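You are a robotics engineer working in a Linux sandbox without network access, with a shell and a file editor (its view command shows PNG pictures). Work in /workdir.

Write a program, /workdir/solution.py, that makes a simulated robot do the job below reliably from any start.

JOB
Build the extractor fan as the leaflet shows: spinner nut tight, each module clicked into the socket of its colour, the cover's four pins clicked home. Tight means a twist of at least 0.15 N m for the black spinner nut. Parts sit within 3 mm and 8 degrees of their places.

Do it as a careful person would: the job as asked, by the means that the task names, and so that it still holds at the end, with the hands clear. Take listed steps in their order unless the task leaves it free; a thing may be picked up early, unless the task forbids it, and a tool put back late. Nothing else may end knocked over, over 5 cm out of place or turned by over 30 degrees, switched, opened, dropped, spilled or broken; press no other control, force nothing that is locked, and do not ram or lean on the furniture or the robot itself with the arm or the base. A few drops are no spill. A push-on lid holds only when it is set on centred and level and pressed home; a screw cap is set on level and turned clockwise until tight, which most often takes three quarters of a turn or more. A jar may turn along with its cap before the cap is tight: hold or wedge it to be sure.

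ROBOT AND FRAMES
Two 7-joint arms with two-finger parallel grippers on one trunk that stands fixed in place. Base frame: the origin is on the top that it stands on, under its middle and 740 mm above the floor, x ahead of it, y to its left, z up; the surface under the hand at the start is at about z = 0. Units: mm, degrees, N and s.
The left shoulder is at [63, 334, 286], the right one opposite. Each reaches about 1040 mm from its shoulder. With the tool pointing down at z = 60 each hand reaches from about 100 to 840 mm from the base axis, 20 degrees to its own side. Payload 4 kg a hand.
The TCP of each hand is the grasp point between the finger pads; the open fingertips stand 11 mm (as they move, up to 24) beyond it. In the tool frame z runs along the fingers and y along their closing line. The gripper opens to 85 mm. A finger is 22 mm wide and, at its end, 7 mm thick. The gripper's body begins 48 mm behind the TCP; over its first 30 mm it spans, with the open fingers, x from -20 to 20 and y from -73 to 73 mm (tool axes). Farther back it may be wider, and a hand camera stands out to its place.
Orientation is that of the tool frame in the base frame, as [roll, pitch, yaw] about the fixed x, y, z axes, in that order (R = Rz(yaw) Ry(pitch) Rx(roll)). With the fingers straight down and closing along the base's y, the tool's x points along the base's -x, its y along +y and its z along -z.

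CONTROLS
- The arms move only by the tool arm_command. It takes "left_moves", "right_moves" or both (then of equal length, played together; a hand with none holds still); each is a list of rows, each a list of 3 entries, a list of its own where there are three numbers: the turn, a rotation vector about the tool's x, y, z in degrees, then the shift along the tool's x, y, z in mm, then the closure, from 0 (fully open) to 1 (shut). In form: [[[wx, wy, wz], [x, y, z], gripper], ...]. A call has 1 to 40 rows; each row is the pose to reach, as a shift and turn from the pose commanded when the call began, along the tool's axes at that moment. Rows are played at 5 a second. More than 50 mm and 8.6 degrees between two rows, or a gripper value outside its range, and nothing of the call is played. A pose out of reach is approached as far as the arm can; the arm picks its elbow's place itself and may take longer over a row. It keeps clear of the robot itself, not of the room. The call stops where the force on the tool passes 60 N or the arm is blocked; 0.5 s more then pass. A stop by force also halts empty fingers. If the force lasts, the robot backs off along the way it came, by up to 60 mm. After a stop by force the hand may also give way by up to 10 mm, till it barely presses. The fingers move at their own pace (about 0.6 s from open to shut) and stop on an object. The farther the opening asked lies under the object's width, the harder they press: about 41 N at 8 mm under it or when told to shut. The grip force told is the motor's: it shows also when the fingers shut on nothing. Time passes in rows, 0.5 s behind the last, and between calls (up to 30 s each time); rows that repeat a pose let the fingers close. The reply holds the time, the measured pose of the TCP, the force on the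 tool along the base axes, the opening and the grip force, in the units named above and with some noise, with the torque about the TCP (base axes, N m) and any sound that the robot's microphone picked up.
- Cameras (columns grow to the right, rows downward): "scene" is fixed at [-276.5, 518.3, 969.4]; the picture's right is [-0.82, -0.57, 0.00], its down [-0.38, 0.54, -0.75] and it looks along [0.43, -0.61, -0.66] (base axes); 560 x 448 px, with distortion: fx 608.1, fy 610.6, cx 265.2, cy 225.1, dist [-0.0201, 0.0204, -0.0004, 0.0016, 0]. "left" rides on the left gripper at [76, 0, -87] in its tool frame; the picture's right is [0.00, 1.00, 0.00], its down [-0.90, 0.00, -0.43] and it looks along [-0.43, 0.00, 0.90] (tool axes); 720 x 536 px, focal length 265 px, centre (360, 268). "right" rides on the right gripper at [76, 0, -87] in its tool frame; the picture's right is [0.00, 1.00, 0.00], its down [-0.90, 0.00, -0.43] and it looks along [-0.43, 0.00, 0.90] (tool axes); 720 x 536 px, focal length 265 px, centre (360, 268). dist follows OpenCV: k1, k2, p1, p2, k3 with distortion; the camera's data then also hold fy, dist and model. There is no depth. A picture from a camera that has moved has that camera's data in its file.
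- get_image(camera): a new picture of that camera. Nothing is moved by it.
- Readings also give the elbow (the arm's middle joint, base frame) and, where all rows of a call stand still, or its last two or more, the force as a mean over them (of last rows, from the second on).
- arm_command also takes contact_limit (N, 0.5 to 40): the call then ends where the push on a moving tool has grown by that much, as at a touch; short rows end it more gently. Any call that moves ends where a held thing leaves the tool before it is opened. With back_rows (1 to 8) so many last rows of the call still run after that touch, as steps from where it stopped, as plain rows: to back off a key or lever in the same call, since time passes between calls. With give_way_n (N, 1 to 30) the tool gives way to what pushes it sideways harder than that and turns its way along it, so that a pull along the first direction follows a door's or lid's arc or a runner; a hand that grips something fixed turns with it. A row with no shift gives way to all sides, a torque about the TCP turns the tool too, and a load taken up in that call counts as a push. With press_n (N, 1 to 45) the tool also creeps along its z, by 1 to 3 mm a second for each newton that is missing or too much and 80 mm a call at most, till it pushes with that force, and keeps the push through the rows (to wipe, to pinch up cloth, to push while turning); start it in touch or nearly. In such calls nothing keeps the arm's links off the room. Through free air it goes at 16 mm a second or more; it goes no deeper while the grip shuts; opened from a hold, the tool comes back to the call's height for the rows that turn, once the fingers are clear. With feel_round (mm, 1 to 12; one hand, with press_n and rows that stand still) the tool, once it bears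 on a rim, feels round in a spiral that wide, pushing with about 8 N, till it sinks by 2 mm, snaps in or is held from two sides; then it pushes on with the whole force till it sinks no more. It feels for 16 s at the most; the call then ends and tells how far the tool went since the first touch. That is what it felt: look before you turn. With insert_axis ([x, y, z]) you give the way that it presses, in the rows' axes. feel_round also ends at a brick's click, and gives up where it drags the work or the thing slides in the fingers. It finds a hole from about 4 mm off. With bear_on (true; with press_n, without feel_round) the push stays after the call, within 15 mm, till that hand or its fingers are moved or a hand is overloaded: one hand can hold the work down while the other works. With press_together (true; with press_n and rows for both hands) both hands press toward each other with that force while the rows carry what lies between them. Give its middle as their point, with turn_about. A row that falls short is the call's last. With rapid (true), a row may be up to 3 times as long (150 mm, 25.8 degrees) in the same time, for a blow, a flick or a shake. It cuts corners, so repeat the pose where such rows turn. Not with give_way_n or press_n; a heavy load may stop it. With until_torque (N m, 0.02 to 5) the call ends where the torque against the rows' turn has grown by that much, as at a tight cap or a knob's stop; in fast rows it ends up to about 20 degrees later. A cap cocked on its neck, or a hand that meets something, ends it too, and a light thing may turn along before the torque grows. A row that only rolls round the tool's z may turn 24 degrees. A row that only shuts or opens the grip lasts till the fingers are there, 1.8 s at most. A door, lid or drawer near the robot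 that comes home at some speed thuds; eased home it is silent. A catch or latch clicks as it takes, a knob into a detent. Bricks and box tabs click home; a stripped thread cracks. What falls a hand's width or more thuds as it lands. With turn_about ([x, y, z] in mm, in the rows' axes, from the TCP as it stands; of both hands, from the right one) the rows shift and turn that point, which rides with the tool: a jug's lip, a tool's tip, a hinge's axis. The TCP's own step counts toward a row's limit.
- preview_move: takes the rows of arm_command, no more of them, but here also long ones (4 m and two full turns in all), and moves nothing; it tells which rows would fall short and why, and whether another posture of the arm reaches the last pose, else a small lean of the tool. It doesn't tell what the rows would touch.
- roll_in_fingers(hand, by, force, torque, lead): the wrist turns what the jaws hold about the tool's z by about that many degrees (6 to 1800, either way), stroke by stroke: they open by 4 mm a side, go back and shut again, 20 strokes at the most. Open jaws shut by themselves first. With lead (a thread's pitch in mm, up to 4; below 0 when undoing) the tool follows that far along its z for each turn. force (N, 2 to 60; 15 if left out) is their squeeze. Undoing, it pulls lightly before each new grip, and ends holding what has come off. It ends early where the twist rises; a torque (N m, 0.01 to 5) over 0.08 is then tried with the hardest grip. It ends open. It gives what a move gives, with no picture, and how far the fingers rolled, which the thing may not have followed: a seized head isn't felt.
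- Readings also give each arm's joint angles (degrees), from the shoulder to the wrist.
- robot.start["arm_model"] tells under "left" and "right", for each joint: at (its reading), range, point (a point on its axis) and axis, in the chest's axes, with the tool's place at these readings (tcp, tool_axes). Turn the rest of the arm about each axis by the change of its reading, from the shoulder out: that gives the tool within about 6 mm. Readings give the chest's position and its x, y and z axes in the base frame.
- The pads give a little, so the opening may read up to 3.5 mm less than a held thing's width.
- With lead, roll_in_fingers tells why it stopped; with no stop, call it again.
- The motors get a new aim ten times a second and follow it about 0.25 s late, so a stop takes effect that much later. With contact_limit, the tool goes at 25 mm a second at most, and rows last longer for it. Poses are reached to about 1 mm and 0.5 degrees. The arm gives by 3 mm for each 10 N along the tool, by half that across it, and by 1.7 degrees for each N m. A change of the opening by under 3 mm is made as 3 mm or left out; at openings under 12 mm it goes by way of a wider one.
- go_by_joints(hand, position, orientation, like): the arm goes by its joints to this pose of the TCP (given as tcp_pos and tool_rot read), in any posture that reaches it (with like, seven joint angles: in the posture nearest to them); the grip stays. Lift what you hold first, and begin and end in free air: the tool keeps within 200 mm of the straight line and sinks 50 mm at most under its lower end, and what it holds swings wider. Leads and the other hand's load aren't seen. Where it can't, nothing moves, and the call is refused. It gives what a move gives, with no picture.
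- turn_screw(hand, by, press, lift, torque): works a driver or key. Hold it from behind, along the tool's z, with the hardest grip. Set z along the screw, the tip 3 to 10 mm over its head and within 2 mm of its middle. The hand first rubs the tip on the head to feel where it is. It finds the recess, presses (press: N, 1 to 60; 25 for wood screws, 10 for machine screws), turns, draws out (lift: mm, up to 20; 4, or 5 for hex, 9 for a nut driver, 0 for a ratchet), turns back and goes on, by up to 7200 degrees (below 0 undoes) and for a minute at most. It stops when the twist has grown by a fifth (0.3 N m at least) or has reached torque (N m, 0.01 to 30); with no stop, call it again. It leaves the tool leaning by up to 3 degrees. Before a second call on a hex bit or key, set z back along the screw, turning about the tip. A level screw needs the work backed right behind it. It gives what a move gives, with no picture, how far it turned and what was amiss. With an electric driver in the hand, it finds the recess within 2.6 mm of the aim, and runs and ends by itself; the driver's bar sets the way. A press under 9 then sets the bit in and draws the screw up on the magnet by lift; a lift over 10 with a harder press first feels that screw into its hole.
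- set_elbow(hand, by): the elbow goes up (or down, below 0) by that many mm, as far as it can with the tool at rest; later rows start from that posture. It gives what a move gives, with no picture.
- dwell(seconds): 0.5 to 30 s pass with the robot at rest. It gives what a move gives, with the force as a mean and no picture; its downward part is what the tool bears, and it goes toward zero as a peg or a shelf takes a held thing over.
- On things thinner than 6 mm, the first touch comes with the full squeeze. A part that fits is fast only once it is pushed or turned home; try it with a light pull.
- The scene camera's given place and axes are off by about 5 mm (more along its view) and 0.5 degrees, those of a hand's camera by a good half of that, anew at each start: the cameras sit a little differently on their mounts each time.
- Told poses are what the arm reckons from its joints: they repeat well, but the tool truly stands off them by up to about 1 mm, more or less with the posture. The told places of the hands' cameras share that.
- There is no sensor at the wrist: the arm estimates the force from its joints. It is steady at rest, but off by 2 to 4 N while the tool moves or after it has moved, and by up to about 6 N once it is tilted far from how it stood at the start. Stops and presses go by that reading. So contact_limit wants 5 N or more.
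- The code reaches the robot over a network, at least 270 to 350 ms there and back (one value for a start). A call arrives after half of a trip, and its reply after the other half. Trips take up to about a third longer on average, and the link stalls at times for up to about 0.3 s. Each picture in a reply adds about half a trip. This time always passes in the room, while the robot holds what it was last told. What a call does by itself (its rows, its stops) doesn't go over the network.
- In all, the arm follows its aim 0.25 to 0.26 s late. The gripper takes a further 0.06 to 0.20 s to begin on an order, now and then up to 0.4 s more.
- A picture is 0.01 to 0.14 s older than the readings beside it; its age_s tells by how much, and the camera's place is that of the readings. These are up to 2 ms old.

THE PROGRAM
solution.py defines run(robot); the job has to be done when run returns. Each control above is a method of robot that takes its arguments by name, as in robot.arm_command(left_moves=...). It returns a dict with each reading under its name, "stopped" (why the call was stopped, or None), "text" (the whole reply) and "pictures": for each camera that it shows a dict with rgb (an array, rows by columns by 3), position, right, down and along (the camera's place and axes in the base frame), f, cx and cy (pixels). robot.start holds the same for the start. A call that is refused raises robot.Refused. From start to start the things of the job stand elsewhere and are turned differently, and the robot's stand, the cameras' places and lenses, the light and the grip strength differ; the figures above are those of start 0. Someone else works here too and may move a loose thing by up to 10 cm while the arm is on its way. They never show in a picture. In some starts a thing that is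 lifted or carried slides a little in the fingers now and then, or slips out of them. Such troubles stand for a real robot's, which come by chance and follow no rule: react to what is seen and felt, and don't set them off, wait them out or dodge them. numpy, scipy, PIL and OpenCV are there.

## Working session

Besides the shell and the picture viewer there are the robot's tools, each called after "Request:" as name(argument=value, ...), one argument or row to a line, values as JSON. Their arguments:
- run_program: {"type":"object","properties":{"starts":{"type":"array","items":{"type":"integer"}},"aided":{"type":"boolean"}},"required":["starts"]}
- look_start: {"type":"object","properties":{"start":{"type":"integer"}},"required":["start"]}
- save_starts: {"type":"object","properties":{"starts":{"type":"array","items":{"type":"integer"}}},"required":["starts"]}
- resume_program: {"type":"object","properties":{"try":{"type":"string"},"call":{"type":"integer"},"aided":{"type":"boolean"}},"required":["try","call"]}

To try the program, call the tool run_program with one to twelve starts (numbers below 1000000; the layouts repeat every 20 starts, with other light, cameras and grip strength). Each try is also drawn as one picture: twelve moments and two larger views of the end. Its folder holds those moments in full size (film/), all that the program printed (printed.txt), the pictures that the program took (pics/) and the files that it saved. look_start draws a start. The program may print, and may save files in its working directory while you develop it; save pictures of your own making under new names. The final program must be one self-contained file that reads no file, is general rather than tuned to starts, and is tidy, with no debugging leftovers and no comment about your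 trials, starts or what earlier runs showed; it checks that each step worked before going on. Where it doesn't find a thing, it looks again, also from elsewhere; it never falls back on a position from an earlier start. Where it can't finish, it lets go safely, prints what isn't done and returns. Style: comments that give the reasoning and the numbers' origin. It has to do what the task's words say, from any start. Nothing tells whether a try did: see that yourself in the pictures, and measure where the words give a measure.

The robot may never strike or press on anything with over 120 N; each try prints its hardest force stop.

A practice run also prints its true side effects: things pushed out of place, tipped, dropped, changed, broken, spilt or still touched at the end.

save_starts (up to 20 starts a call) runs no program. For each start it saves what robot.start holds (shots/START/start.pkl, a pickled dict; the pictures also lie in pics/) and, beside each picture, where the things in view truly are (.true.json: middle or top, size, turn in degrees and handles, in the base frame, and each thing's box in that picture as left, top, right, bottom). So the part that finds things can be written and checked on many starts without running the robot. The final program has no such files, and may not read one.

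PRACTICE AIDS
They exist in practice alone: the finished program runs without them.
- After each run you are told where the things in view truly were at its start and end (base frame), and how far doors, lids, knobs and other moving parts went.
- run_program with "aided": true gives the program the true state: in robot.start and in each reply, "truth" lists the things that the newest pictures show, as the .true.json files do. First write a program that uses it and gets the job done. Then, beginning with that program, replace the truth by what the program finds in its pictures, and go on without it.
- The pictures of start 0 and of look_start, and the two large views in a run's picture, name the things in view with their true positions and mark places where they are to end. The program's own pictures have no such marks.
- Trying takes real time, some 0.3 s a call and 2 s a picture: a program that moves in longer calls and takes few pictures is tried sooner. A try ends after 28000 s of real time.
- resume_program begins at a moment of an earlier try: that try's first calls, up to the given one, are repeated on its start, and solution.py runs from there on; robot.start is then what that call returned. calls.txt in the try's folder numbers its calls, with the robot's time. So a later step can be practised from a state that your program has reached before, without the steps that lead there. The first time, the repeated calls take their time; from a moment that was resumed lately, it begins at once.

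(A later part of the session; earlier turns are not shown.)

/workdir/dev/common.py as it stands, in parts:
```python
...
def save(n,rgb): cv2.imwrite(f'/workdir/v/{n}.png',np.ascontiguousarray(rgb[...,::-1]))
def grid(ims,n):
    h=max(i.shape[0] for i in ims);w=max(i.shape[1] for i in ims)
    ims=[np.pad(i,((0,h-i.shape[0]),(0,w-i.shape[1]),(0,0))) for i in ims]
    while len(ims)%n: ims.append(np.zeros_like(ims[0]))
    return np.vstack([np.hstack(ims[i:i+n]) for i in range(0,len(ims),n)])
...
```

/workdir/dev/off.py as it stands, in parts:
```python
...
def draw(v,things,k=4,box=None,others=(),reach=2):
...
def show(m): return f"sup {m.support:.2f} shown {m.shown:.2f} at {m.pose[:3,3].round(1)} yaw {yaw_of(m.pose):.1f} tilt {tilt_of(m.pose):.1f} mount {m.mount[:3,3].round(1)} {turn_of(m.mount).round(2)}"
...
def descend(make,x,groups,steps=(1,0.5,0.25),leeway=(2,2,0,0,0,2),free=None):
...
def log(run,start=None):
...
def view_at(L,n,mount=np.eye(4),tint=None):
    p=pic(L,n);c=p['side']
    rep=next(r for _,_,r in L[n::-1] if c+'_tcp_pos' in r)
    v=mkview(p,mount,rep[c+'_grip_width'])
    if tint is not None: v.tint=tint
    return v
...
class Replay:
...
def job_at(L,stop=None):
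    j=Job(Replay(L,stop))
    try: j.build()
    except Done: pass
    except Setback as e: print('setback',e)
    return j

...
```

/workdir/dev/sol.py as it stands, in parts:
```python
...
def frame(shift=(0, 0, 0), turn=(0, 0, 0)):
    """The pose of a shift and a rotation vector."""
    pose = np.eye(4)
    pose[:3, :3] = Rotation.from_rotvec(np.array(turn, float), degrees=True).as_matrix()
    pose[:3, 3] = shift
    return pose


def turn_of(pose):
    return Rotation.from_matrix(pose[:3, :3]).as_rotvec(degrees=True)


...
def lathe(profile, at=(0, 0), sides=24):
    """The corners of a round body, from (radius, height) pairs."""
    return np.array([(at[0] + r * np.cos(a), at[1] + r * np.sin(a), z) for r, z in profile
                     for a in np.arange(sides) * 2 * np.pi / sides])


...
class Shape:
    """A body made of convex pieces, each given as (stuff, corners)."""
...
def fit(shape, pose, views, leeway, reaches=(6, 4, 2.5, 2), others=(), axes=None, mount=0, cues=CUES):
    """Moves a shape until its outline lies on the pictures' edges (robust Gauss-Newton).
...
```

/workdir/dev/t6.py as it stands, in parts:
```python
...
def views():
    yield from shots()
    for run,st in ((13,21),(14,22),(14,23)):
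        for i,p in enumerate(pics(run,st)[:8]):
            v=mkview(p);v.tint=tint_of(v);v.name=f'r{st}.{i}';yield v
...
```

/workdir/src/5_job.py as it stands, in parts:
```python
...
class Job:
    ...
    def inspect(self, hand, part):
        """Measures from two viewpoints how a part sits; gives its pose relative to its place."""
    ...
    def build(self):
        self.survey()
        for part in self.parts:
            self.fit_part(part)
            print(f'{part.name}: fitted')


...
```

Request:
run_program(
  starts=[22,23],
)

```text
start 22: the program ran to its end; ended at 163 s after 85 calls; force stops 0; side effects: fan spinner is still touched; picture: runs/017_start22/film.png
truly, at the start (base frame, mm): fan motor middle [415.0, -10.0, 42.0], turned -90.0 degrees; fan impeller middle [227.0, 60.0, 21.0], turned -90.0 degrees; louvred fan cover middle [331.0, -420.0, 38.0], turned -90.0 degrees; black spinner nut middle [415.0, -90.0, 17.0], turned -90.0 degrees; blue timer module middle [195.0, -28.0, 22.0], turned -90.0 degrees; green humidity module middle [195.0, -84.0, 22.0], turned -90.0 degrees; orange terminal module middle [245.0, -28.0, 22.0], turned -90.0 degrees; red fuse module middle [245.0, -84.0, 22.0], turned -90.0 degrees; grey push pin middle [201.0, -355.0, 25.0], turned -90.0 degrees; grey push pin middle [201.0, -400.0, 25.0], turned -90.0 degrees; grey push pin middle [201.0, -445.0, 25.0], turned -90.0 degrees; grey push pin middle [201.0, -490.0, 25.0], turned -90.0 degrees; extractor fan leaflet middle [574.0, -193.0, 133.0], turned -89.0 degrees; yellow t-shirt middle [492.0, -659.0, 39.0], its own corners (two of the hem, then the upper outer ends) [[489.0, -740.0, 6.0], [470.0, -664.0, 5.0], [590.0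, -640.0, 5.0], [421.0, -721.0, 7.0]], the middle of its top edge [543.0, -565.0, 6.0], 17% lying open; shallow washing basket middle [502.0, -667.0, 43.0], turned -89.0 degrees; folded green t-shirt middle [456.0, 265.0, 40.0], turned -89.0 degrees
truly, at the end (base frame, mm): fan motor middle [266.0, -211.0, 46.0], turned -90.0 degrees; fan impeller middle [265.0, -211.0, 58.0], turned -90.0 degrees; louvred fan cover middle [331.0, -420.0, 38.0], turned -90.0 degrees; black spinner nut middle [265.0, -212.0, 93.0], turned -106.0 degrees; blue timer module middle [195.0, -28.0, 22.0], turned -90.0 degrees; green humidity module middle [195.0, -84.0, 22.0], turned -90.0 degrees; orange terminal module middle [245.0, -28.0, 22.0], turned -90.0 degrees; red fuse module middle [245.0, -84.0, 22.0], turned -90.0 degrees; grey push pin middle [201.0, -355.0, 25.0], turned -90.0 degrees; grey push pin middle [201.0, -400.0, 25.0], turned -90.0 degrees; grey push pin middle [201.0, -445.0, 25.0], turned -90.0 degrees; grey push pin middle [201.0, -490.0, 25.0], turned -90.0 degrees; fan housing middle [265.0, -210.0, 49.0], turned -90.0 degrees; brown work board middle [315.0, -210.0, 25.0], turned -90.0 degrees; yellow t-shirt middle [492.0, -659.0, 39.0], its own corners (two of the hem, then the upper outer ends) [[489.0, -740.0, 6.0], [470.0, -664.0, 5.0], [590.0, -640.0, 5.0], [421.0, -721.0, 7.0]], the middle of its top edge [543.0, -565.0, 6.0], 17% lying open; shallow washing basket middle [502.0, -667.0, 43.0], turned -89.0 degrees
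t [414.6 -89.8   8.8] yaw 0.5 tilt 0
#72 143.1 l move<travel<take [414.8, -89.6, 62.6] y121 w42.1 F[-0.9, -0.2, -0.5] q[53, 47, 6, 83, -6, 50, 14]  
   fit take NUT n73 sup 0.88 shown 1.00 at [414.4 -89.8   8.9] yaw 1.2 tilt 0.0 moved [-0.2  0.   0.1]
   fit take NUT n73 sup 0.89 shown 1.00 at [414.3 -89.7   8.9] yaw 1.5 tilt 0.0 moved [-0.1  0.  -0. ]
#74 145.2 l move<settle<take [414.1, -90.3, 55.4] y121 w42.1 F[0.4, 0.4, 0.2] q[53, 48, 6, 83, -6, 49, 13]  
#75 146.5 l move<settle<take [414.2, -89.3, 55.4] y122 w42.1 F[0.0, -0.1, -0.6] q[53, 48, 6, 83, -6, 50, 13]  
#76 147.7 l move<settle<take [414.9, -90.3, 55.6] y121 w42.1 F[0.0, -0.5, -1.3] q[53, 48, 6, 83, -6, 50, 13]  
#77 149.8 l lower<take<fit_part [414.8, -89.8, 34.8] y121 w42.1 F[-0.2, -1.3, -0.7] q[53, 50, 6, 84, -6, 47, 13] 7 
#78 151.3 l open_to<take<fit_part [414.9, -89.9, 35.1] y121 w25.5 F[-0.2, -1.5, -0.6] q[53, 49, 6, 84, -6, 47, 13]  
#79 153.1 l move<take<fit_part [414.9, -90.1, 57.1] y121 w25.5 F[0.7, -0.1, -0.8] q[53, 47, 6, 83, -5, 50, 13]  
#80 157.1 l move<travel<set_in [264.9, -211.9, 119.1] y105 w25.5 F[0.8, 0.5, -0.9] q[70, 46, 2, 72, -2, 62, 7]  
   fit check_load NUT n81 sup 0.91 shown 0.68 at [ 264.3 -210.7   92.5] yaw -15.3 tilt 2.4 moved [-0.5  0.8 -0.4]
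   fit track HOUSING n81 sup 0.98 shown 0.74 at [ 264.6 -210.3   53.4] yaw 0.1 tilt 0.1 moved [-0.3  0.1  0.2]
#82 159.3 l move<settle<set_in [266.3, -211.3, 111.0] y105 w25.5 F[-0.3, -0.2, -0.3] q[70, 45, 2, 76, -2, 57, 7]  
#83 160.5 l move<settle<set_in [265.4, -212.2, 110.9] y105 w25.5 F[0.1, -0.2, -0.3] q[70, 45, 2, 76, -2, 57, 7]  
#84 161.8 l move<settle<set_in [264.8, -211.3, 111.0] y105 w25.5 F[-0.3, -0.6, -0.6] q[70, 45, 2, 76, -2, 57, 7]  
   fit check_load NUT n85 sup 0.38 shown 0.74 at [ 264.  -211.5   87. ] yaw -14.0 tilt 1.1 moved [-0.4 -0.3  2.6]
Traceback (most recent call last):
  File "solution.py", line 1070, in run
    try: _run(r)
         ~~~~^^^
  File "solution.py", line 1032, in run
    job.build()
    ~~~~~~~~~^^
  File "solution.py", line 1026, in build
    self.fit_part(part)
    ~~~~~~~~~~~~~^^^^^^
  File "solution.py", line 1006, in fit_part
    self.set_in(hand, part)
    ~~~~~~~~~~~^^^^^^^^^^^^
  File "solution.py", line 884, in set_in
    self.check_load(hand, view)
    ~~~~~~~~~~~~~~~^^^^^^^^^^^^
  File "solution.py", line 866, in check_load
    raise Setback(f'the {part.name} does not lie well in the fingers')
<run_path>.Setback: the nut does not lie well in the fingers

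real 178 cpu 7

start 23: the program ran to its end; ended at 158 s after 78 calls; force stops 0; side effects: fan spinner is still touched; picture: runs/017_start23/film.png
truly, at the start (base frame, mm): fan motor middle [415.0, -10.0, 42.0], turned -90.0 degrees; fan impeller middle [227.0, 60.0, 21.0], turned -90.0 degrees; louvred fan cover middle [331.0, -420.0, 38.0], turned -90.0 degrees; black spinner nut middle [415.0, -90.0, 17.0], turned -90.0 degrees; blue timer module middle [195.0, -28.0, 22.0], turned -90.0 degrees; green humidity module middle [195.0, -84.0, 22.0], turned -90.0 degrees; orange terminal module middle [245.0, -28.0, 22.0], turned -90.0 degrees; red fuse module middle [245.0, -84.0, 22.0], turned -90.0 degrees; grey push pin middle [201.0, -355.0, 25.0], turned -90.0 degrees; grey push pin middle [201.0, -400.0, 25.0], turned -90.0 degrees; grey push pin middle [201.0, -445.0, 25.0], turned -90.0 degrees; extractor fan leaflet middle [579.0, -131.0, 133.0], turned -88.0 degrees; yellow t-shirt middle [414.0, -656.0, 39.0], its own corners (two of the hem, then the upper outer ends) [[410.0, -737.0, 6.0], [391.0, -661.0, 5.0], [512.0, -639.0, 5.0], [341.0, -717.0, 7.0]], the middle of its top edge [466.0, -563.0, 6.0], 17% lying open; shallow washing basket middle [424.0, -665.0, 43.0], turned -90.0 degrees; fan housing middle [265.0, -210.0, 49.0], turned -90.0 degrees; brown work board middle [315.0, -210.0, 25.0], turned -90.0 degrees
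truly, at the end (base frame, mm): fan motor middle [266.0, -211.0, 46.0], turned -90.0 degrees; fan impeller middle [266.0, -210.0, 58.0], turned -90.0 degrees; louvred fan cover middle [331.0, -420.0, 38.0], turned -90.0 degrees; black spinner nut middle [267.0, -212.0, 93.0], turned -103.0 degrees; blue timer module middle [195.0, -28.0, 22.0], turned -90.0 degrees; green humidity module middle [195.0, -84.0, 22.0], turned -90.0 degrees; orange terminal module middle [245.0, -28.0, 22.0], turned -90.0 degrees; red fuse module middle [245.0, -84.0, 22.0], turned -90.0 degrees; grey push pin middle [201.0, -355.0, 25.0], turned -90.0 degrees; grey push pin middle [201.0, -400.0, 25.0], turned -90.0 degrees; grey push pin middle [201.0, -445.0, 25.0], turned -90.0 degrees; grey push pin middle [201.0, -490.0, 25.0], turned -90.0 degrees; fan housing middle [265.0, -210.0, 49.0], turned -90.0 degrees; brown work board middle [315.0, -210.0, 25.0], turned -90.0 degrees; yellow t-shirt middle [414.0, -656.0, 39.0], its own corners (two of the hem, then the upper outer ends) [[410.0, -737.0, 6.0], [391.0, -661.0, 5.0], [512.0, -639.0, 5.0], [341.0, -717.0, 7.0]], the middle of its top edge [466.0, -563.0, 6.0], 17% lying open; shallow washing basket middle [424.0, -665.0, 43.0], turned -90.0 degrees
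ve<travel<look_at [389.1, -59.1, 150.0] y130 w47.1 F[-0.2, -1.0, 0.2] q[48, 36, -2, 87, 1, 58, -1]  
   recognised nut n65 at [415.  -90.5   9.3] yaw -2.2 tilt 0
#66 138.4 l move<travel<take [414.4, -90.5, 62.9] y118 w42.2 F[-1.0, -1.2, -0.3] q[47, 47, -5, 83, 5, 50, 9]  
   fit take NUT n67 sup 0.95 shown 1.00 at [415.1 -90.4  10.1] yaw -2.3 tilt 0.0 moved [0.  0.1 0.8]
   fit take NUT n67 sup 0.89 shown 1.00 at [415.  -90.3  10.1] yaw -2.4 tilt 0.0 moved [-0.   0.1 -0. ]
#68 140.5 l move<settle<take [415.6, -89.9, 57.3] y118 w42.2 F[-0.9, 0.1, 1.5] q[47, 48, -5, 82, 5, 50, 9]  
#69 141.8 l move<settle<take [414.8, -90.5, 56.4] y118 w42.2 F[-1.1, 0.4, 0.9] q[47, 48, -5, 82, 5, 50, 9]  
#70 144.1 l lower<take<fit_part [414.6, -90.7, 35.5] y118 w42.2 F[-1.0, 0.1, 1.9] q[47, 50, -5, 84, 5, 47, 9] 7 
#71 145.6 l open_to<take<fit_part [414.5, -90.9, 36.7] y118 w25.5 F[-0.2, -1.0, 1.6] q[47, 50, -5, 84, 5, 47, 9]  
#72 147.5 l move<take<fit_part [415.3, -91.2, 58.6] y118 w25.5 F[-0.5, -0.1, -1.7] q[47, 48, -5, 83, 5, 50, 9]  
#73 151.5 l move<travel<set_in [265.5, -211.0, 119.6] y105 w25.5 F[-0.2, -0.7, 0.4] q[65, 46, -8, 73, 6, 61, 1]  
   fit check_load NUT n74 sup 1.00 shown 0.68 at [ 265.3 -209.2   92.2] yaw -15.1 tilt 2.7 moved [-0.2  1.4 -0.8]
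   fit track HOUSING n74 sup 0.98 shown 0.75 at [ 265.3 -210.4   54.1] yaw -0.0 tilt 0.2 moved [0.3 0.4 0. ]
#75 154.0 l move<settle<set_in [266.1, -210.9, 112.7] y105 w25.5 F[-0.7, -0.3, 1.7] q[64, 45, -8, 77, 6, 56, 2]  
#76 155.4 l move<settle<set_in [266.0, -211.0, 112.2] y105 w25.5 F[-0.6, -0.3, 0.5] q[65, 45, -8, 77, 6, 56, 1]  
#77 156.7 l move<settle<set_in [266.6, -211.7, 111.8] y105 w25.5 F[0.7, 0.4, 0.7] q[65, 45, -8, 76, 6, 56, 1]  
   fit check_load NUT n78 sup 0.23 shown 0.67 at [ 267.  -211.5   88.2] yaw -15.9 tilt 1.4 moved [ 0.3 -0.3  3.8]
Traceback (most recent call last):
  File "solution.py", line 1070, in run
    try: _run(r)
         ~~~~^^^
  File "solution.py", line 1032, in run
    job.build()
    ~~~~~~~~~^^
  File "solution.py", line 1026, in build
    self.fit_part(part)
    ~~~~~~~~~~~~~^^^^^^
  File "solution.py", line 1006, in fit_part
    self.set_in(hand, part)
    ~~~~~~~~~~~^^^^^^^^^^^^
  File "solution.py", line 884, in set_in
    self.check_load(hand, view)
    ~~~~~~~~~~~~~~~^^^^^^^^^^^^
  File "solution.py", line 866, in check_load
    raise Setback(f'the {part.name} does not lie well in the fingers')
<run_path>.Setback: the nut does not lie well in the fingers

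real 170 cpu 7
```

```bash
cd /workdir; cut -c1-170 runs/017_start22/printed.txt | sed 's/ q\[[^]]*\]//' | head -108; cd dev; cat > sh.py <<'EOF'
"""sh.py run start n... : draw what the program believed at these pictures"""
from off import *
run,st=int(sys.argv[1]),int(sys.argv[2]);L=log(run,st);ims=[]
want=set(map(int,sys.argv[3:]));rec=[]
_fit=sol.fit
import inspect
def spy(shape,pose,views,*a,**k):
    m=_fit(shape,pose,views,*a,**k);fr=inspect.stack(0)[1]
    if R.n in want and fr.function!='recognise':
        oth=k.get('others',a[2] if len(a)>2 else ())
        for v in views[-2:]:
            im=draw(v,[(shape,m.pose)],1,others=oth);k_=max(1,min(6,460//max(im.shape[:2])));im=draw(v,[(shape,m.pose)],k_,others=oth)
            cv2.putText(im,f'{R.n} {fr.function} {m.support:.2f}',(3,14),0,0.5,(255,255,0),1);ims.append(im)
        print(R.n,fr.function,show(m)[:75])
    return m
sol.fit=spy
R=Replay(L,max(want));j=Job(R)
try: j.build()
except Done: pass
except Setback as e: print('setback',e)
save('m',grid(ims,4))
EOF
python sh.py 17 22 81 85
```

```text
#1 4.4 l move<travel<look_at [294.5, -187.4, 308.4] y114 w85.1 F[0.5, -0.1, -0.1]  
   fit find_housing HOUSING n2 sup 1.00 shown 1.00 at [ 264.6 -207.    49.8] yaw 0.1 tilt 0.1 moved [-3.4  9.  -3.2]
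#3 8.9 l move<travel<look_at [221.2, -219.9, 160.3] y-164 w85.1 F[0.0, 0.0, -0.3]  
#5 13.6 l move<travel<look_at [259.9, -193.8, 167.9] y111 w85.1 F[1.0, 0.5, -0.5]  
#7 18.2 l move<travel<look_at [304.2, -187.6, 160.5] y26 w85.1 F[0.1, 0.0, -0.5]  
   fit calibrate HOUSING n8 sup 0.97 shown 1.00 at [ 264.5 -209.9   53. ] yaw 0.2 tilt 0.1 moved [-0.1 -2.9  3.2] [ 1.6  0.5 -3.2] [ 0.25  0.01 -0.11]
#9 23.5 l move<travel<look_at [251.0, 5.8, 262.4] y120 w85.1 F[0.0, -0.1, -0.1]  
#11 26.5 l move<travel<make_way [389.1, 159.9, 279.6] y153 w85.1 F[0.1, 0.4, -1.4]  
#12 31.4 r move<travel<look_at [351.1, -397.5, 270.1] y152 w85.1 F[-0.2, -0.3, 1.6]  
#13 36.2 r move<travel<look_at [283.7, -250.4, 163.1] y-64 w85.1 F[-0.9, -1.2, 1.0]  
#15 41.1 r move<travel<look_at [270.1, -206.9, 172.2] y-150 w85.1 F[-0.9, -2.9, 0.2]  
#17 46.0 r move<travel<look_at [239.5, -173.3, 164.0] y125 w85.1 F[0.6, -1.7, 0.0]  
   fit calibrate HOUSING n18 sup 0.95 shown 1.00 at [ 265.7 -210.4   53.1] yaw -0.1 tilt 0.1 moved [ 1.2 -0.5  0.1] [ 2.8 -0.4 -1.8] [ 0.34 -0.24 -0.12]
#19 49.9 r move<travel<look_at [236.2, -390.7, 262.7] y161 w85.1 F[-1.2, 1.3, -0.2]  
   recognised motor n20 at [414.9  -9.6   9. ] yaw -269.6 tilt 0
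   recognised impeller n20 at [226.4  59.7   9.6] yaw 60.1 tilt 0
   recognised nut n20 at [414.9 -89.7   8.9] yaw 1.1 tilt 0
   recognised red module n20 at [243.8 -84.2   9. ] yaw -0.2 tilt 0
   recognised green module n20 at [194.9 -84.4   8.9] yaw -181.8 tilt 0
   recognised orange module n20 at [243.8 -27.5   9. ] yaw 0.0 tilt 0
   recognised blue module n20 at [194.3 -27.8   9. ] yaw -0.0 tilt 0
   recognised cover n20 at [ 331.2 -420.5    9.4] yaw -0.2 tilt 0
   recognised pin 1 n20 at [ 201.8 -355.6   11.1] yaw 1.4 tilt 0
   recognised pin 2 n20 at [ 201.5 -400.6   11.2] yaw -0.7 tilt 0
#21 54.4 l move<travel<look_at [383.9, 19.8, 199.9] y136 w85.1 F[0.5, 0.1, -0.4]  
   recognised motor n22 at [415.   -9.5   9.1] yaw -1.2 tilt 0
#23 57.9 l move<travel<take [414.9, -9.5, 113.1] y119 w24.4 F[1.0, -0.5, -0.3]  
   fit take MOTOR n24 sup 0.81 shown 1.00 at [414.3  -9.5   8.6] yaw 0.2 tilt 0.0 moved [-0.7  0.  -0.5]
   fit take MOTOR n24 sup 0.80 shown 1.00 at [414.1  -9.5   8.6] yaw 0.1 tilt 0.0 moved [-0.2  0.  -0. ]
#25 59.9 l move<settle<take [414.5, -9.3, 104.9] y120 w24.4 F[0.4, -0.3, -0.1]  
#26 61.2 l move<settle<take [413.7, -10.0, 105.1] y120 w24.4 F[0.4, -0.3, -0.2]  
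#27 62.5 l move<settle<take [413.9, -8.4, 105.0] y120 w24.4 F[0.4, -0.7, -0.3]  
#28 65.4 l lower<take<fit_part [414.2, -9.3, 67.8] y120 w24.4 F[0.6, 0.2, 0.2] 7 
#29 67.1 l open_to<take<fit_part [414.4, -9.1, 68.9] y120 w8.1 F[0.8, -0.5, 0.0]  
#30 68.9 l move<take<fit_part [414.1, -8.8, 90.9] y120 w8.1 F[0.4, 0.3, -3.1]  
#31 72.5 r move<travel<make_way [391.7, -619.5, 280.6] y139 w85.1 F[-2.1, 0.5, 1.1]  
#32 77.5 l move<travel<set_in [266.6, -211.5, 100.7] y120 w8.1 F[0.3, 0.4, -3.5]  
   fit check_load MOTOR n33 sup 0.79 shown 0.59 at [ 266.5 -212.2   41.4] yaw -0.3 tilt 0.5 moved [-0.1 -0.5  1.1]
   fit track HOUSING n33 sup 0.94 shown 0.82 at [ 264.4 -210.2   53.4] yaw 0.1 tilt 0.1 moved [-1.3  0.2  0.3]
#34 79.7 l move<settle<set_in [264.9, -209.0, 91.9] y120 w8.1 F[0.6, 0.0, -4.5]  
#35 81.0 l move<settle<set_in [265.4, -210.2, 91.7] y121 w8.1 F[0.4, -0.4, -4.0]  
#36 82.3 l move<settle<set_in [264.0, -209.6, 91.6] y121 w8.1 F[0.4, -0.1, -3.7]  
   fit check_load MOTOR n37 sup 0.76 shown 0.59 at [ 263.9 -210.8   32.7] yaw 0.5 tilt 0.8 moved [ 0.4 -0.1  0.3]
   fit track HOUSING n37 sup 0.94 shown 0.82 at [ 264.5 -210.1   53.3] yaw 0.1 tilt 0.2 moved [ 0.1  0.1 -0.1]
#38 84.4 l move<settle<set_in [265.9, -209.6, 88.4] y120 w8.1 F[0.6, 0.3, -4.0]  
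#39 85.7 l move<settle<set_in [264.0, -209.5, 90.4] y121 w8.1 F[1.0, -0.4, -4.2]  
#40 87.0 l move<settle<set_in [265.5, -209.8, 88.1] y120 w8.1 F[1.0, 0.3, -3.2]  
#41 90.2 l lower<set_in<fit_part [265.5, -210.0, 73.3] y120 w8.1 F[-0.6, 0.7, -3.1] 7 stopped in row 11 (left hand): touch
#42 91.6 l open_to<let_go<fit_part [265.4, -210.1, 73.5] y120 w23.9 F[-0.7, 0.7, -1.0]  
#43 94.0 l move<let_go<fit_part [265.6, -209.6, 124.1] y120 w23.9 F[0.5, 0.1, -0.6]  
#45 96.6 l move<travel<look_at [257.9, -192.7, 188.5] y111 w23.9 F[0.5, 0.9, -1.2]  
   fit track HOUSING n46 sup 0.97 shown 1.00 at [ 264.7 -210.4   53.2] yaw 0.1 tilt 0.1 moved [ 0.2 -0.4 -0.1]
   fit inspect MOTOR n46 sup 0.86 shown 0.76 at [ 264.6 -210.4   14.2] yaw -1.1 tilt 1.0 moved [-0.4  0.2 -0.2]
motor: fitted
#47 100.6 l move<travel<look_at [205.0, 96.7, 158.2] y121 w23.9 F[1.3, -0.7, -1.1]  
   recognised impeller n48 at [226.7  60.1  10.8] yaw 60.0 tilt 0
#49 103.6 l move<travel<take [227.5, 60.0, 71.8] y120 w48.1 F[-0.3, -0.1, -1.0]  
   fit take IMPELLER n50 sup 0.96 shown 1.00 at [226.6  59.9   9.6] yaw 60.0 tilt 0.0 moved [-0.1 -0.2 -1.2]
   fit take IMPELLER n50 sup 0.99 shown 0.94 at [226.6  59.7   9.6] yaw 60.0 tilt 0.0 moved [-0.  -0.2  0. ]
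#51 105.8 l move<settle<take [226.2, 59.3, 63.0] y120 w48.1 F[0.4, 0.1, -0.9]  
#52 107.1 l move<settle<take [226.6, 60.4, 62.8] y120 w48.1 F[0.3, 0.4, -1.1]  
#53 108.3 l move<settle<take [227.4, 59.4, 62.1] y120 w48.1 F[-0.1, 0.5, -0.4]  
#54 110.0 l lower<take<fit_part [227.0, 59.2, 47.2] y120 w48.1 F[0.3, -0.1, -0.8] 7 
#55 111.7 l open_to<take<fit_part [227.0, 59.3, 47.3] y120 w31.3 F[0.4, 0.0, -0.5]  
#56 113.6 l move<take<fit_part [226.8, 59.2, 69.2] y120 w31.3 F[0.4, -1.0, -1.8]  
#57 118.1 l move<travel<set_in [266.5, -211.4, 129.4] y120 w31.3 F[1.4, -0.2, 0.2]  
   fit check_load IMPELLER n58 sup 0.98 shown 0.73 at [ 265.9 -211.3   91.7] yaw 60.0 tilt 0.2 moved [-0.4 -0.3 -0.1]
   fit track HOUSING n58 sup 0.97 shown 0.85 at [ 264.7 -210.3   52.9] yaw 0.1 tilt 0.1 moved [ 0.   0.1 -0.3]
#59 120.4 l move<settle<set_in [265.8, -212.3, 121.8] y120 w31.3 F[0.7, 0.0, -0.3]  
#60 121.7 l move<settle<set_in [265.8, -210.8, 122.0] y120 w31.3 F[0.5, 0.2, -0.5]  
#61 122.9 l move<settle<set_in [266.5, -211.6, 121.2] y120 w31.3 F[0.7, 0.4, -0.7]  
   fit check_load IMPELLER n62 sup 0.98 shown 0.73 at [ 266.2 -211.1   84. ] yaw 60.0 tilt 0.1 moved [0.5 0.2 0.5]
   fit track HOUSING n62 sup 0.97 shown 0.86 at [ 264.9 -210.5   53.1] yaw 0.1 tilt 0.1 moved [ 0.2 -0.1  0.1]
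#63 125.0 l move<settle<set_in [266.0, -211.7, 119.4] y120 w31.3 F[1.5, 0.1, -0.6]  
#64 130.3 l lower<set_in<fit_part [265.7, -211.7, 84.1] y120 w31.3 F[-0.3, 0.1, -0.3] 7 stopped in row 20 (left hand): touch
#65 131.8 l open_to<let_go<fit_part [265.8, -211.8, 84.0] y120 w47.1 F[-0.2, -0.1, -0.9]  
#66 133.7 l move<let_go<fit_part [266.5, -211.8, 115.2] y120 w47.1 F[1.1, -0.3, -2.5]  
#68 136.5 l move<travel<look_at [258.7, -193.9, 178.0] y111 w47.1 F[0.3, 1.7, -2.3]  
   fit track HOUSING n69 sup 0.96 shown 1.00 at [ 264.8 -210.5   53.2] yaw 0.1 tilt 0.1 moved [-0.1  0.   0.1]
   fit inspect IMPELLER n69 sup 0.87 shown 0.94 at [ 265.1 -211.6   47.4] yaw 60.5 tilt 0.7 moved [-0.3 -0.3  0.5]
impeller: fitted
#70 140.0 l move<travel<look_at [387.4, -56.7, 150.9] y130 w47.1 F[-0.4, 0.9, -0.5]  
   recognised nut n71 at [414.6 -89.8   8.8] yaw 0.5 tilt 0
#72 143.1 l move<travel<take [414.8, -89.6, 62.6] y121 w42.1 F[-0.9, -0.2, -0.5]  
   fit take NUT n73 sup 0.88 shown 1.00 at [414.4 -89.8   8.9] yaw 1.2 tilt 0.0 moved [-0.2  0.   0.1]
   fit take NUT n73 sup 0.89 shown 1.00 at [414.3 -89.7   8.9] yaw 1.5 tilt 0.0 moved [-0.1  0.  -0. ]
#74 145.2 l move<settle<take [414.1, -90.3, 55.4] y121 w42.1 F[0.4, 0.4, 0.2]  
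#75 146.5 l move<settle<take [414.2, -89.3, 55.4] y122 w42.1 F[0.0, -0.1, -0.6]  
#76 147.7 l move<settle<take [414.9, -90.3, 55.6] y121 w42.1 F[0.0, -0.5, -1.3]  
#77 149.8 l lower<take<fit_part [414.8, -89.8, 34.8] y121 w42.1 F[-0.2, -1.3, -0.7] 7 
#78 151.3 l open_to<take<fit_part [414.9, -89.9, 35.1] y121 w25.5 F[-0.2, -1.5, -0.6]  
#79 153.1 l move<take<fit_part [414.9, -90.1, 57.1] y121 w25.5 F[0.7, -0.1, -0.8]  
#80 157.1 l move<travel<set_in [264.9, -211.9, 119.1] y105 w25.5 F[0.8, 0.5, -0.9]  
   fit check_load NUT n81 sup 0.91 shown 0.68 at [ 264.3 -210.7   92.5] yaw -15.3 tilt 2.4 moved [-0.5  0.8 -0.4]
   fit track HOUSING n81 sup 0.98 shown 0.74 at [ 264.6 -210.3   53.4] yaw 0.1 tilt 0.1 moved [-0.3  0.1  0.2]
#82 159.3 l move<settle<set_in [266.3, -211.3, 111.0] y105 w25.5 F[-0.3, -0.2, -0.3]  
#83 160.5 l move<settle<set_in [265.4, -212.2, 110.9] y105 w25.5 F[0.1, -0.2, -0.3]  
#84 161.8 l move<settle<set_in [264.8, -211.3, 111.0] y105 w25.5 F[-0.3, -0.6, -0.6]  
   fit check_load NUT n85 sup 0.38 shown 0.74 at [ 264.  -211.5   87. ] yaw -14.0 tilt 1.1 moved [-0.4 -0.3  2.6]
Traceback (most recent call last):
  File "solution.py", line 1070, in run
    try: _run(r)
         ~~~~^^^
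  File "solution.py", line 1032, in run
    job.build()
    ~~~~~~~~~^^
  File "solution.py", line 1026, in build
    self.fit_part(part)
motor: fitted
impeller: fitted
81 check_load sup 0.91 shown 0.68 at [ 264.3 -210.7   92.5] yaw -15.3 tilt 2.4 mount [-0.
81 track sup 0.98 shown 0.74 at [ 264.6 -210.3   53.4] yaw 0.1 tilt 0.1 mount [-0. -
85 check_load sup 0.38 shown 0.74 at [ 264.  -211.5   87. ] yaw -14.0 tilt 1.1 mount [-0.
setback the nut does not lie well in the fingers
```

View /workdir/v/m.png

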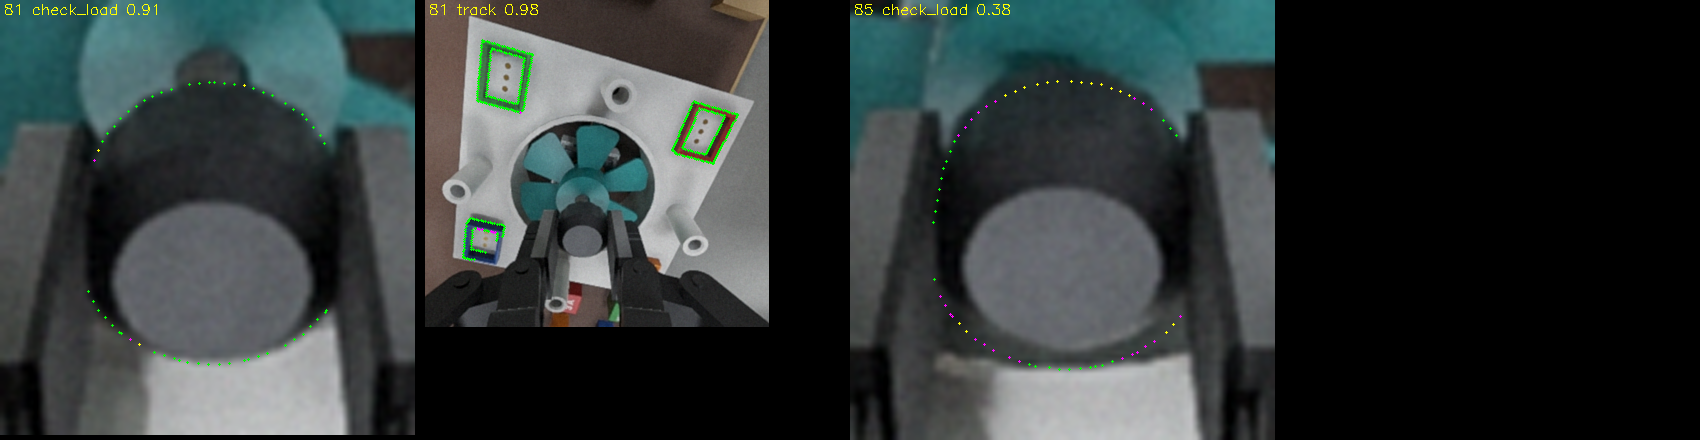

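```bash
cd /workdir/dev; cat > t8.py <<'EOF'
from off import *
np.set_printoptions(precision=1,suppress=True)
def mp(r,s):
    T=frame(r[s+'_tcp_pos']);T[:3,:3]=Rotation.from_euler('xyz',r[s+'_tool_rot'],degrees=True).as_matrix();return T
for st in (22,23):
    L=log(17,st);s='left';C=mp(L[0][2],s);last=C
    for n,(k,kw,r) in enumerate(L):
        if k!='arm_command' or s+'_moves' not in kw: continue
        row=kw[s+'_moves'][-1];C0=C;C=C@frame(row[1],row[0]);M=mp(r,s)
        if r['stopped']: print(n,'stop');C=frame(np.r_[C[:2,3],M[2,3]]-C[:3,3])@C
        if n>20: print(n,len(kw[s+'_moves']),'cmd step',C[:3,3]-C0[:3,3],'err',M[:3,3]-C[:3,3],turn_of(M@inv(C)))
    print()
    break
print(L[25][2]['text'])
EOF
python t8.py
```

```text
21 7 cmd step [  -5.2 -140.4  -79.4] err [-0.2  0.1  0. ] [-0.2 -0.3 -0.1]
23 6 cmd step [ 30.8 -29.  -86.8] err [ 0.  -0.2  0.1] [0.1 0.  0. ]
25 3 cmd step [-0.8 -0.  -8.3] err [ 0.4 -0.   0.2] [-0.1 -0.1  0. ]
26 2 cmd step [-0.4 -0.2 -0.1] err [-0.  -0.5  0.6] [-0.2 -0.2 -0.1]
27 2 cmd step [ 0.4  0.5 -0.3] err [-0.2  0.5  0.8] [-0.   0.1 -0.2]
28 10 cmd step [  0.    0.  -36.2] err [ 0.  -0.4 -0.2] [-0.   0.1 -0.1]
29 2 cmd step [ 0. -0.  0.] err [ 0.2 -0.2  0.9] [-0.   0.1 -0.2]
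30 5 cmd step [-0. -0. 22.] err [-0.1  0.1  0.9] [-0.   0.1 -0.2]
32 20 cmd step [-147.6 -202.1   10.3] err [ 0.1 -0.5  0.4] [-0.1  0.1  0.1]
34 3 cmd step [-1.7  1.8 -9. ] err [0.  0.2 0.6] [ 0.1 -0.  -0.3]
35 2 cmd step [ 0.  -0.7 -0.2] err [ 0.5 -0.3  0.6] [ 0.4 -0.1 -0.1]
36 2 cmd step [-0.5  0.5  0. ] err [-0.4 -0.3  0.5] [-0.1 -0.1 -0. ]
38 2 cmd step [ 1.   0.  -2.4] err [ 0.5 -0.3 -0.3] [ 0.1  0.1 -0.1]
39 2 cmd step [-0.9  0.   0.8] err [-0.5 -0.2  0.8] [-0.   0.   0.2]
40 2 cmd step [ 1.  -0.1 -1.2] err [-0.  -0.5 -0.3] [-0.2 -0.   0.1]
41 stop
41 11 cmd step [ -0.    0.1 -15.1] err [ 0.  -0.8  0. ] [-0.   0.1  0. ]
42 2 cmd step [0. 0. 0.] err [-0.1 -0.9  0.2] [-0.   0.1  0. ]
43 7 cmd step [-0. -0. 51.] err [ 0.1 -0.3 -0.2] [-0.   0.1  0. ]
45 6 cmd step [-7.7 17.  63.9] err [ 0.2 -0.5  0.3] [-0.1 -0.2  0.2]
47 10 cmd step [-52.6 288.8 -29.6] err [-0.1  0.1 -0.4] [-0.   0.2 -0.1]
49 5 cmd step [ 22.2 -36.5 -86.3] err [ 0.3 -0.1 -0.5] [ 0.  -0.1 -0. ]
51 3 cmd step [-0.9 -0.3 -9.2] err [-0.2 -0.4 -0.1] [-0.2 -0.   0.2]
52 2 cmd step [ 0.4  0.4 -0.4] err [-0.2  0.3  0. ] [0.  0.1 0. ]
53 2 cmd step [ 0.  -0.7 -0.2] err [ 0.6  0.  -0.5] [-0.2 -0.1 -0.1]
54 4 cmd step [ -0.    0.1 -15.5] err [ 0.2 -0.2  0.1] [-0.1 -0.1 -0.1]
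55 2 cmd step [-0. -0.  0.] err [ 0.2 -0.1  0.2] [-0.2 -0.1 -0.1]
56 5 cmd step [ 0.  -0.1 22. ] err [-0.  -0.1  0.1] [-0.2 -0.1 -0.1]
57 18 cmd step [  39.5 -271.    60.7] err [ 0.2  0.3 -0.4] [-0.1 -0.1 -0.3]
59 3 cmd step [-0.4  0.1 -7.7] err [-0.2 -0.8 -0.2] [ 0.3 -0.2  0.1]
60 2 cmd step [ 0.4  1.  -0.1] err [-0.5 -0.3  0.1] [-0.1 -0.  -0.1]
61 2 cmd step [ 0.4 -0.5 -0.3] err [-0.2 -0.6 -0.3] [ 0.1 -0.  -0.3]
63 2 cmd step [-0.6 -0.2 -1.9] err [-0.1 -0.5 -0.2] [-0.1 -0.1  0.1]
64 stop
64 20 cmd step [ -0.1   0.  -35.5] err [-0.3 -0.5  0. ] [-0.1 -0.1  0.1]
65 2 cmd step [-0.  0.  0.] err [-0.2 -0.6 -0.1] [-0.1 -0.1  0.1]
66 5 cmd step [ 0. -0. 31.] err [ 0.5 -0.6  0.1] [-0.1 -0.1  0.1]
68 7 cmd step [-7.3 17.8 63.2] err [-0.  -0.5 -0.3] [-0.1 -0.1 -0.1]
70 8 cmd step [128.6 136.8 -27.7] err [ 0.1 -0.   0.2] [ 0.1  0.2 -0.1]
72 6 cmd step [ 27.5 -33.2 -87.5] err [-0.   0.2 -0.5] [-0.1  0.1  0.1]
74 3 cmd step [-0.5 -0.1 -7.3] err [-0.2 -0.3 -0.4] [-0.2 -0.  -0.2]
75 2 cmd step [ 0.2  0.6 -0.1] err [-0.4  0.1 -0.3] [0.  0.1 0. ]
76 2 cmd step [ 0.1 -0.4 -0.1] err [ 0.2 -0.5  0. ] [ 0.   0.1 -0.1]
77 6 cmd step [  0.1  -0.  -20.7] err [ 0.1  0.  -0.1] [ 0.   0.1 -0.1]
78 2 cmd step [0. 0. 0.] err [ 0.2 -0.1  0.2] [ 0.   0.1 -0.1]
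79 5 cmd step [-0.1  0.  22. ] err [ 0.2 -0.3  0.2] [-0.1  0.1 -0.1]
80 15 cmd step [-149.2 -122.2   61.9] err [-0.6  0.1  0.4] [ 0.  -0.  -0.2]
82 3 cmd step [ 0.6  0.4 -8.1] err [0.2 0.3 0.4] [-0.  -0.  -0.2]
83 2 cmd step [-0.8 -0.2 -0. ] err [ 0.1 -0.3  0.3] [-0.1 -0.1 -0.3]
84 2 cmd step [0.1 0.7 0.1] err [-0.6 -0.1  0.3] [-0.1 -0.1 -0.3]

time_s: 59.9
left_tcp_pos: [414.5, -9.3, 104.9]
left_tool_rot: [180.0, -0.2, -59.9]
left_wrist_force: [0.4, -0.3, -0.1]
left_moment: [-0.06, 0.06, 0.22]
left_grip_width: 24.4
left_finger_force: 0.0
left_joint angles: [49.1, 37.1, 8.6, 94.4, -7.0, 48.8, 22.4]
left_elbow: [231.0, 141.0, 620.9]
right_tcp_pos: [236.3, -390.6, 262.7]
right_tool_rot: [179.9, -0.2, -19.2]
right_wrist_force: [-0.7, 1.4, -0.1]
right_moment: [-0.3, -0.1, -0.05]
right_grip_width: 85.1
right_finger_force: 0.0
right_joint angles: [40.8, -23.1, 39.7, 128.1, 15.6, 70.6, -27.8]
right_elbow: [-57.0, -440.1, 674.9]
left joints allow a turn about the tool's z of: [210.0, -240.0]
chest position: [0.2, -0.1, 285.8]
chest axes: [[1.0, 0.0, 0.0], [0.0, 1.0, 0.0], [0.0, 0.0, 1.0]]
```

```bash
cd /workdir/dev; cat > t9.py <<'EOF'
from off import *
G=[]
for st,ns in ((22,(10,71,73)),(23,(65,67))):
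    L=log(17,st);j=job_at(L,30);h=j.hands[0]
    for n in ns: G.append((frame((415,-90,9)),[view_at(L,n,h.mount,h.tint)],[]))
def make(r,h1,r2,h2,r3,h): return Shape([('black',lathe([(r,0),(r,h1),(r2,h2),(r3,h)]))])
x=descend(make,dict(r=13,h1=11,r2=12,h2=14,r3=9.5,h=16),G,leeway=(2,2,0,0,0,0),free=['r','h1','r2','r3','h2'])
S=make(**x);ims=[]
for pose,(v,),oth in G:
    f=fit(S,pose,[v],(3,3,0,0,0,0));print(show(f)[:60],show(fit(S,pose,[v],(3,3,3,3,3,0)))[:70]);ims.append(draw(v,[(S,f.pose)],5))
save('m',grid(ims,5))
EOF
python t9.py
```

```text
start 0.283
1 0.215 {'r': 13, 'h1': 11, 'r2': 9, 'h2': 14, 'r3': 8.5, 'h': 16}
0.5 0.215 {'r': 13, 'h1': 11, 'r2': 9, 'h2': 14, 'r3': 8.5, 'h': 16}
0.25 0.215 {'r': 13, 'h1': 11, 'r2': 9, 'h2': 14, 'r3': 8.5, 'h': 16}
sup 1.00 shown 1.00 at [415.  -89.7   9. ] yaw 0.0 tilt 0.0  sup 1.00 shown 1.00 at [415.2 -89.8   8.4] yaw -0.0 tilt 0.1 mount [ 0
sup 1.00 shown 1.00 at [414.5 -89.7   9. ] yaw -0.0 tilt 0.0 sup 1.00 shown 1.00 at [414.5 -89.7   8.4] yaw -0.0 tilt 0.3 mount [-0
sup 0.90 shown 1.00 at [414.3 -89.7   9. ] yaw -0.0 tilt 0.0 sup 0.92 shown 1.00 at [414.3 -89.7   8.9] yaw -0.0 tilt 0.4 mount [-0
sup 0.98 shown 1.00 at [414.9 -90.4   9. ] yaw -0.0 tilt 0.0 sup 0.92 shown 1.00 at [415.2 -90.6  10.3] yaw -0.0 tilt 1.0 mount [-0
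sup 0.97 shown 1.00 at [414.7 -89.7   9. ] yaw -0.0 tilt 0.0 sup 0.97 shown 1.00 at [414.9 -90.2   9.9] yaw 0.0 tilt 0.5 mount [-0.
```

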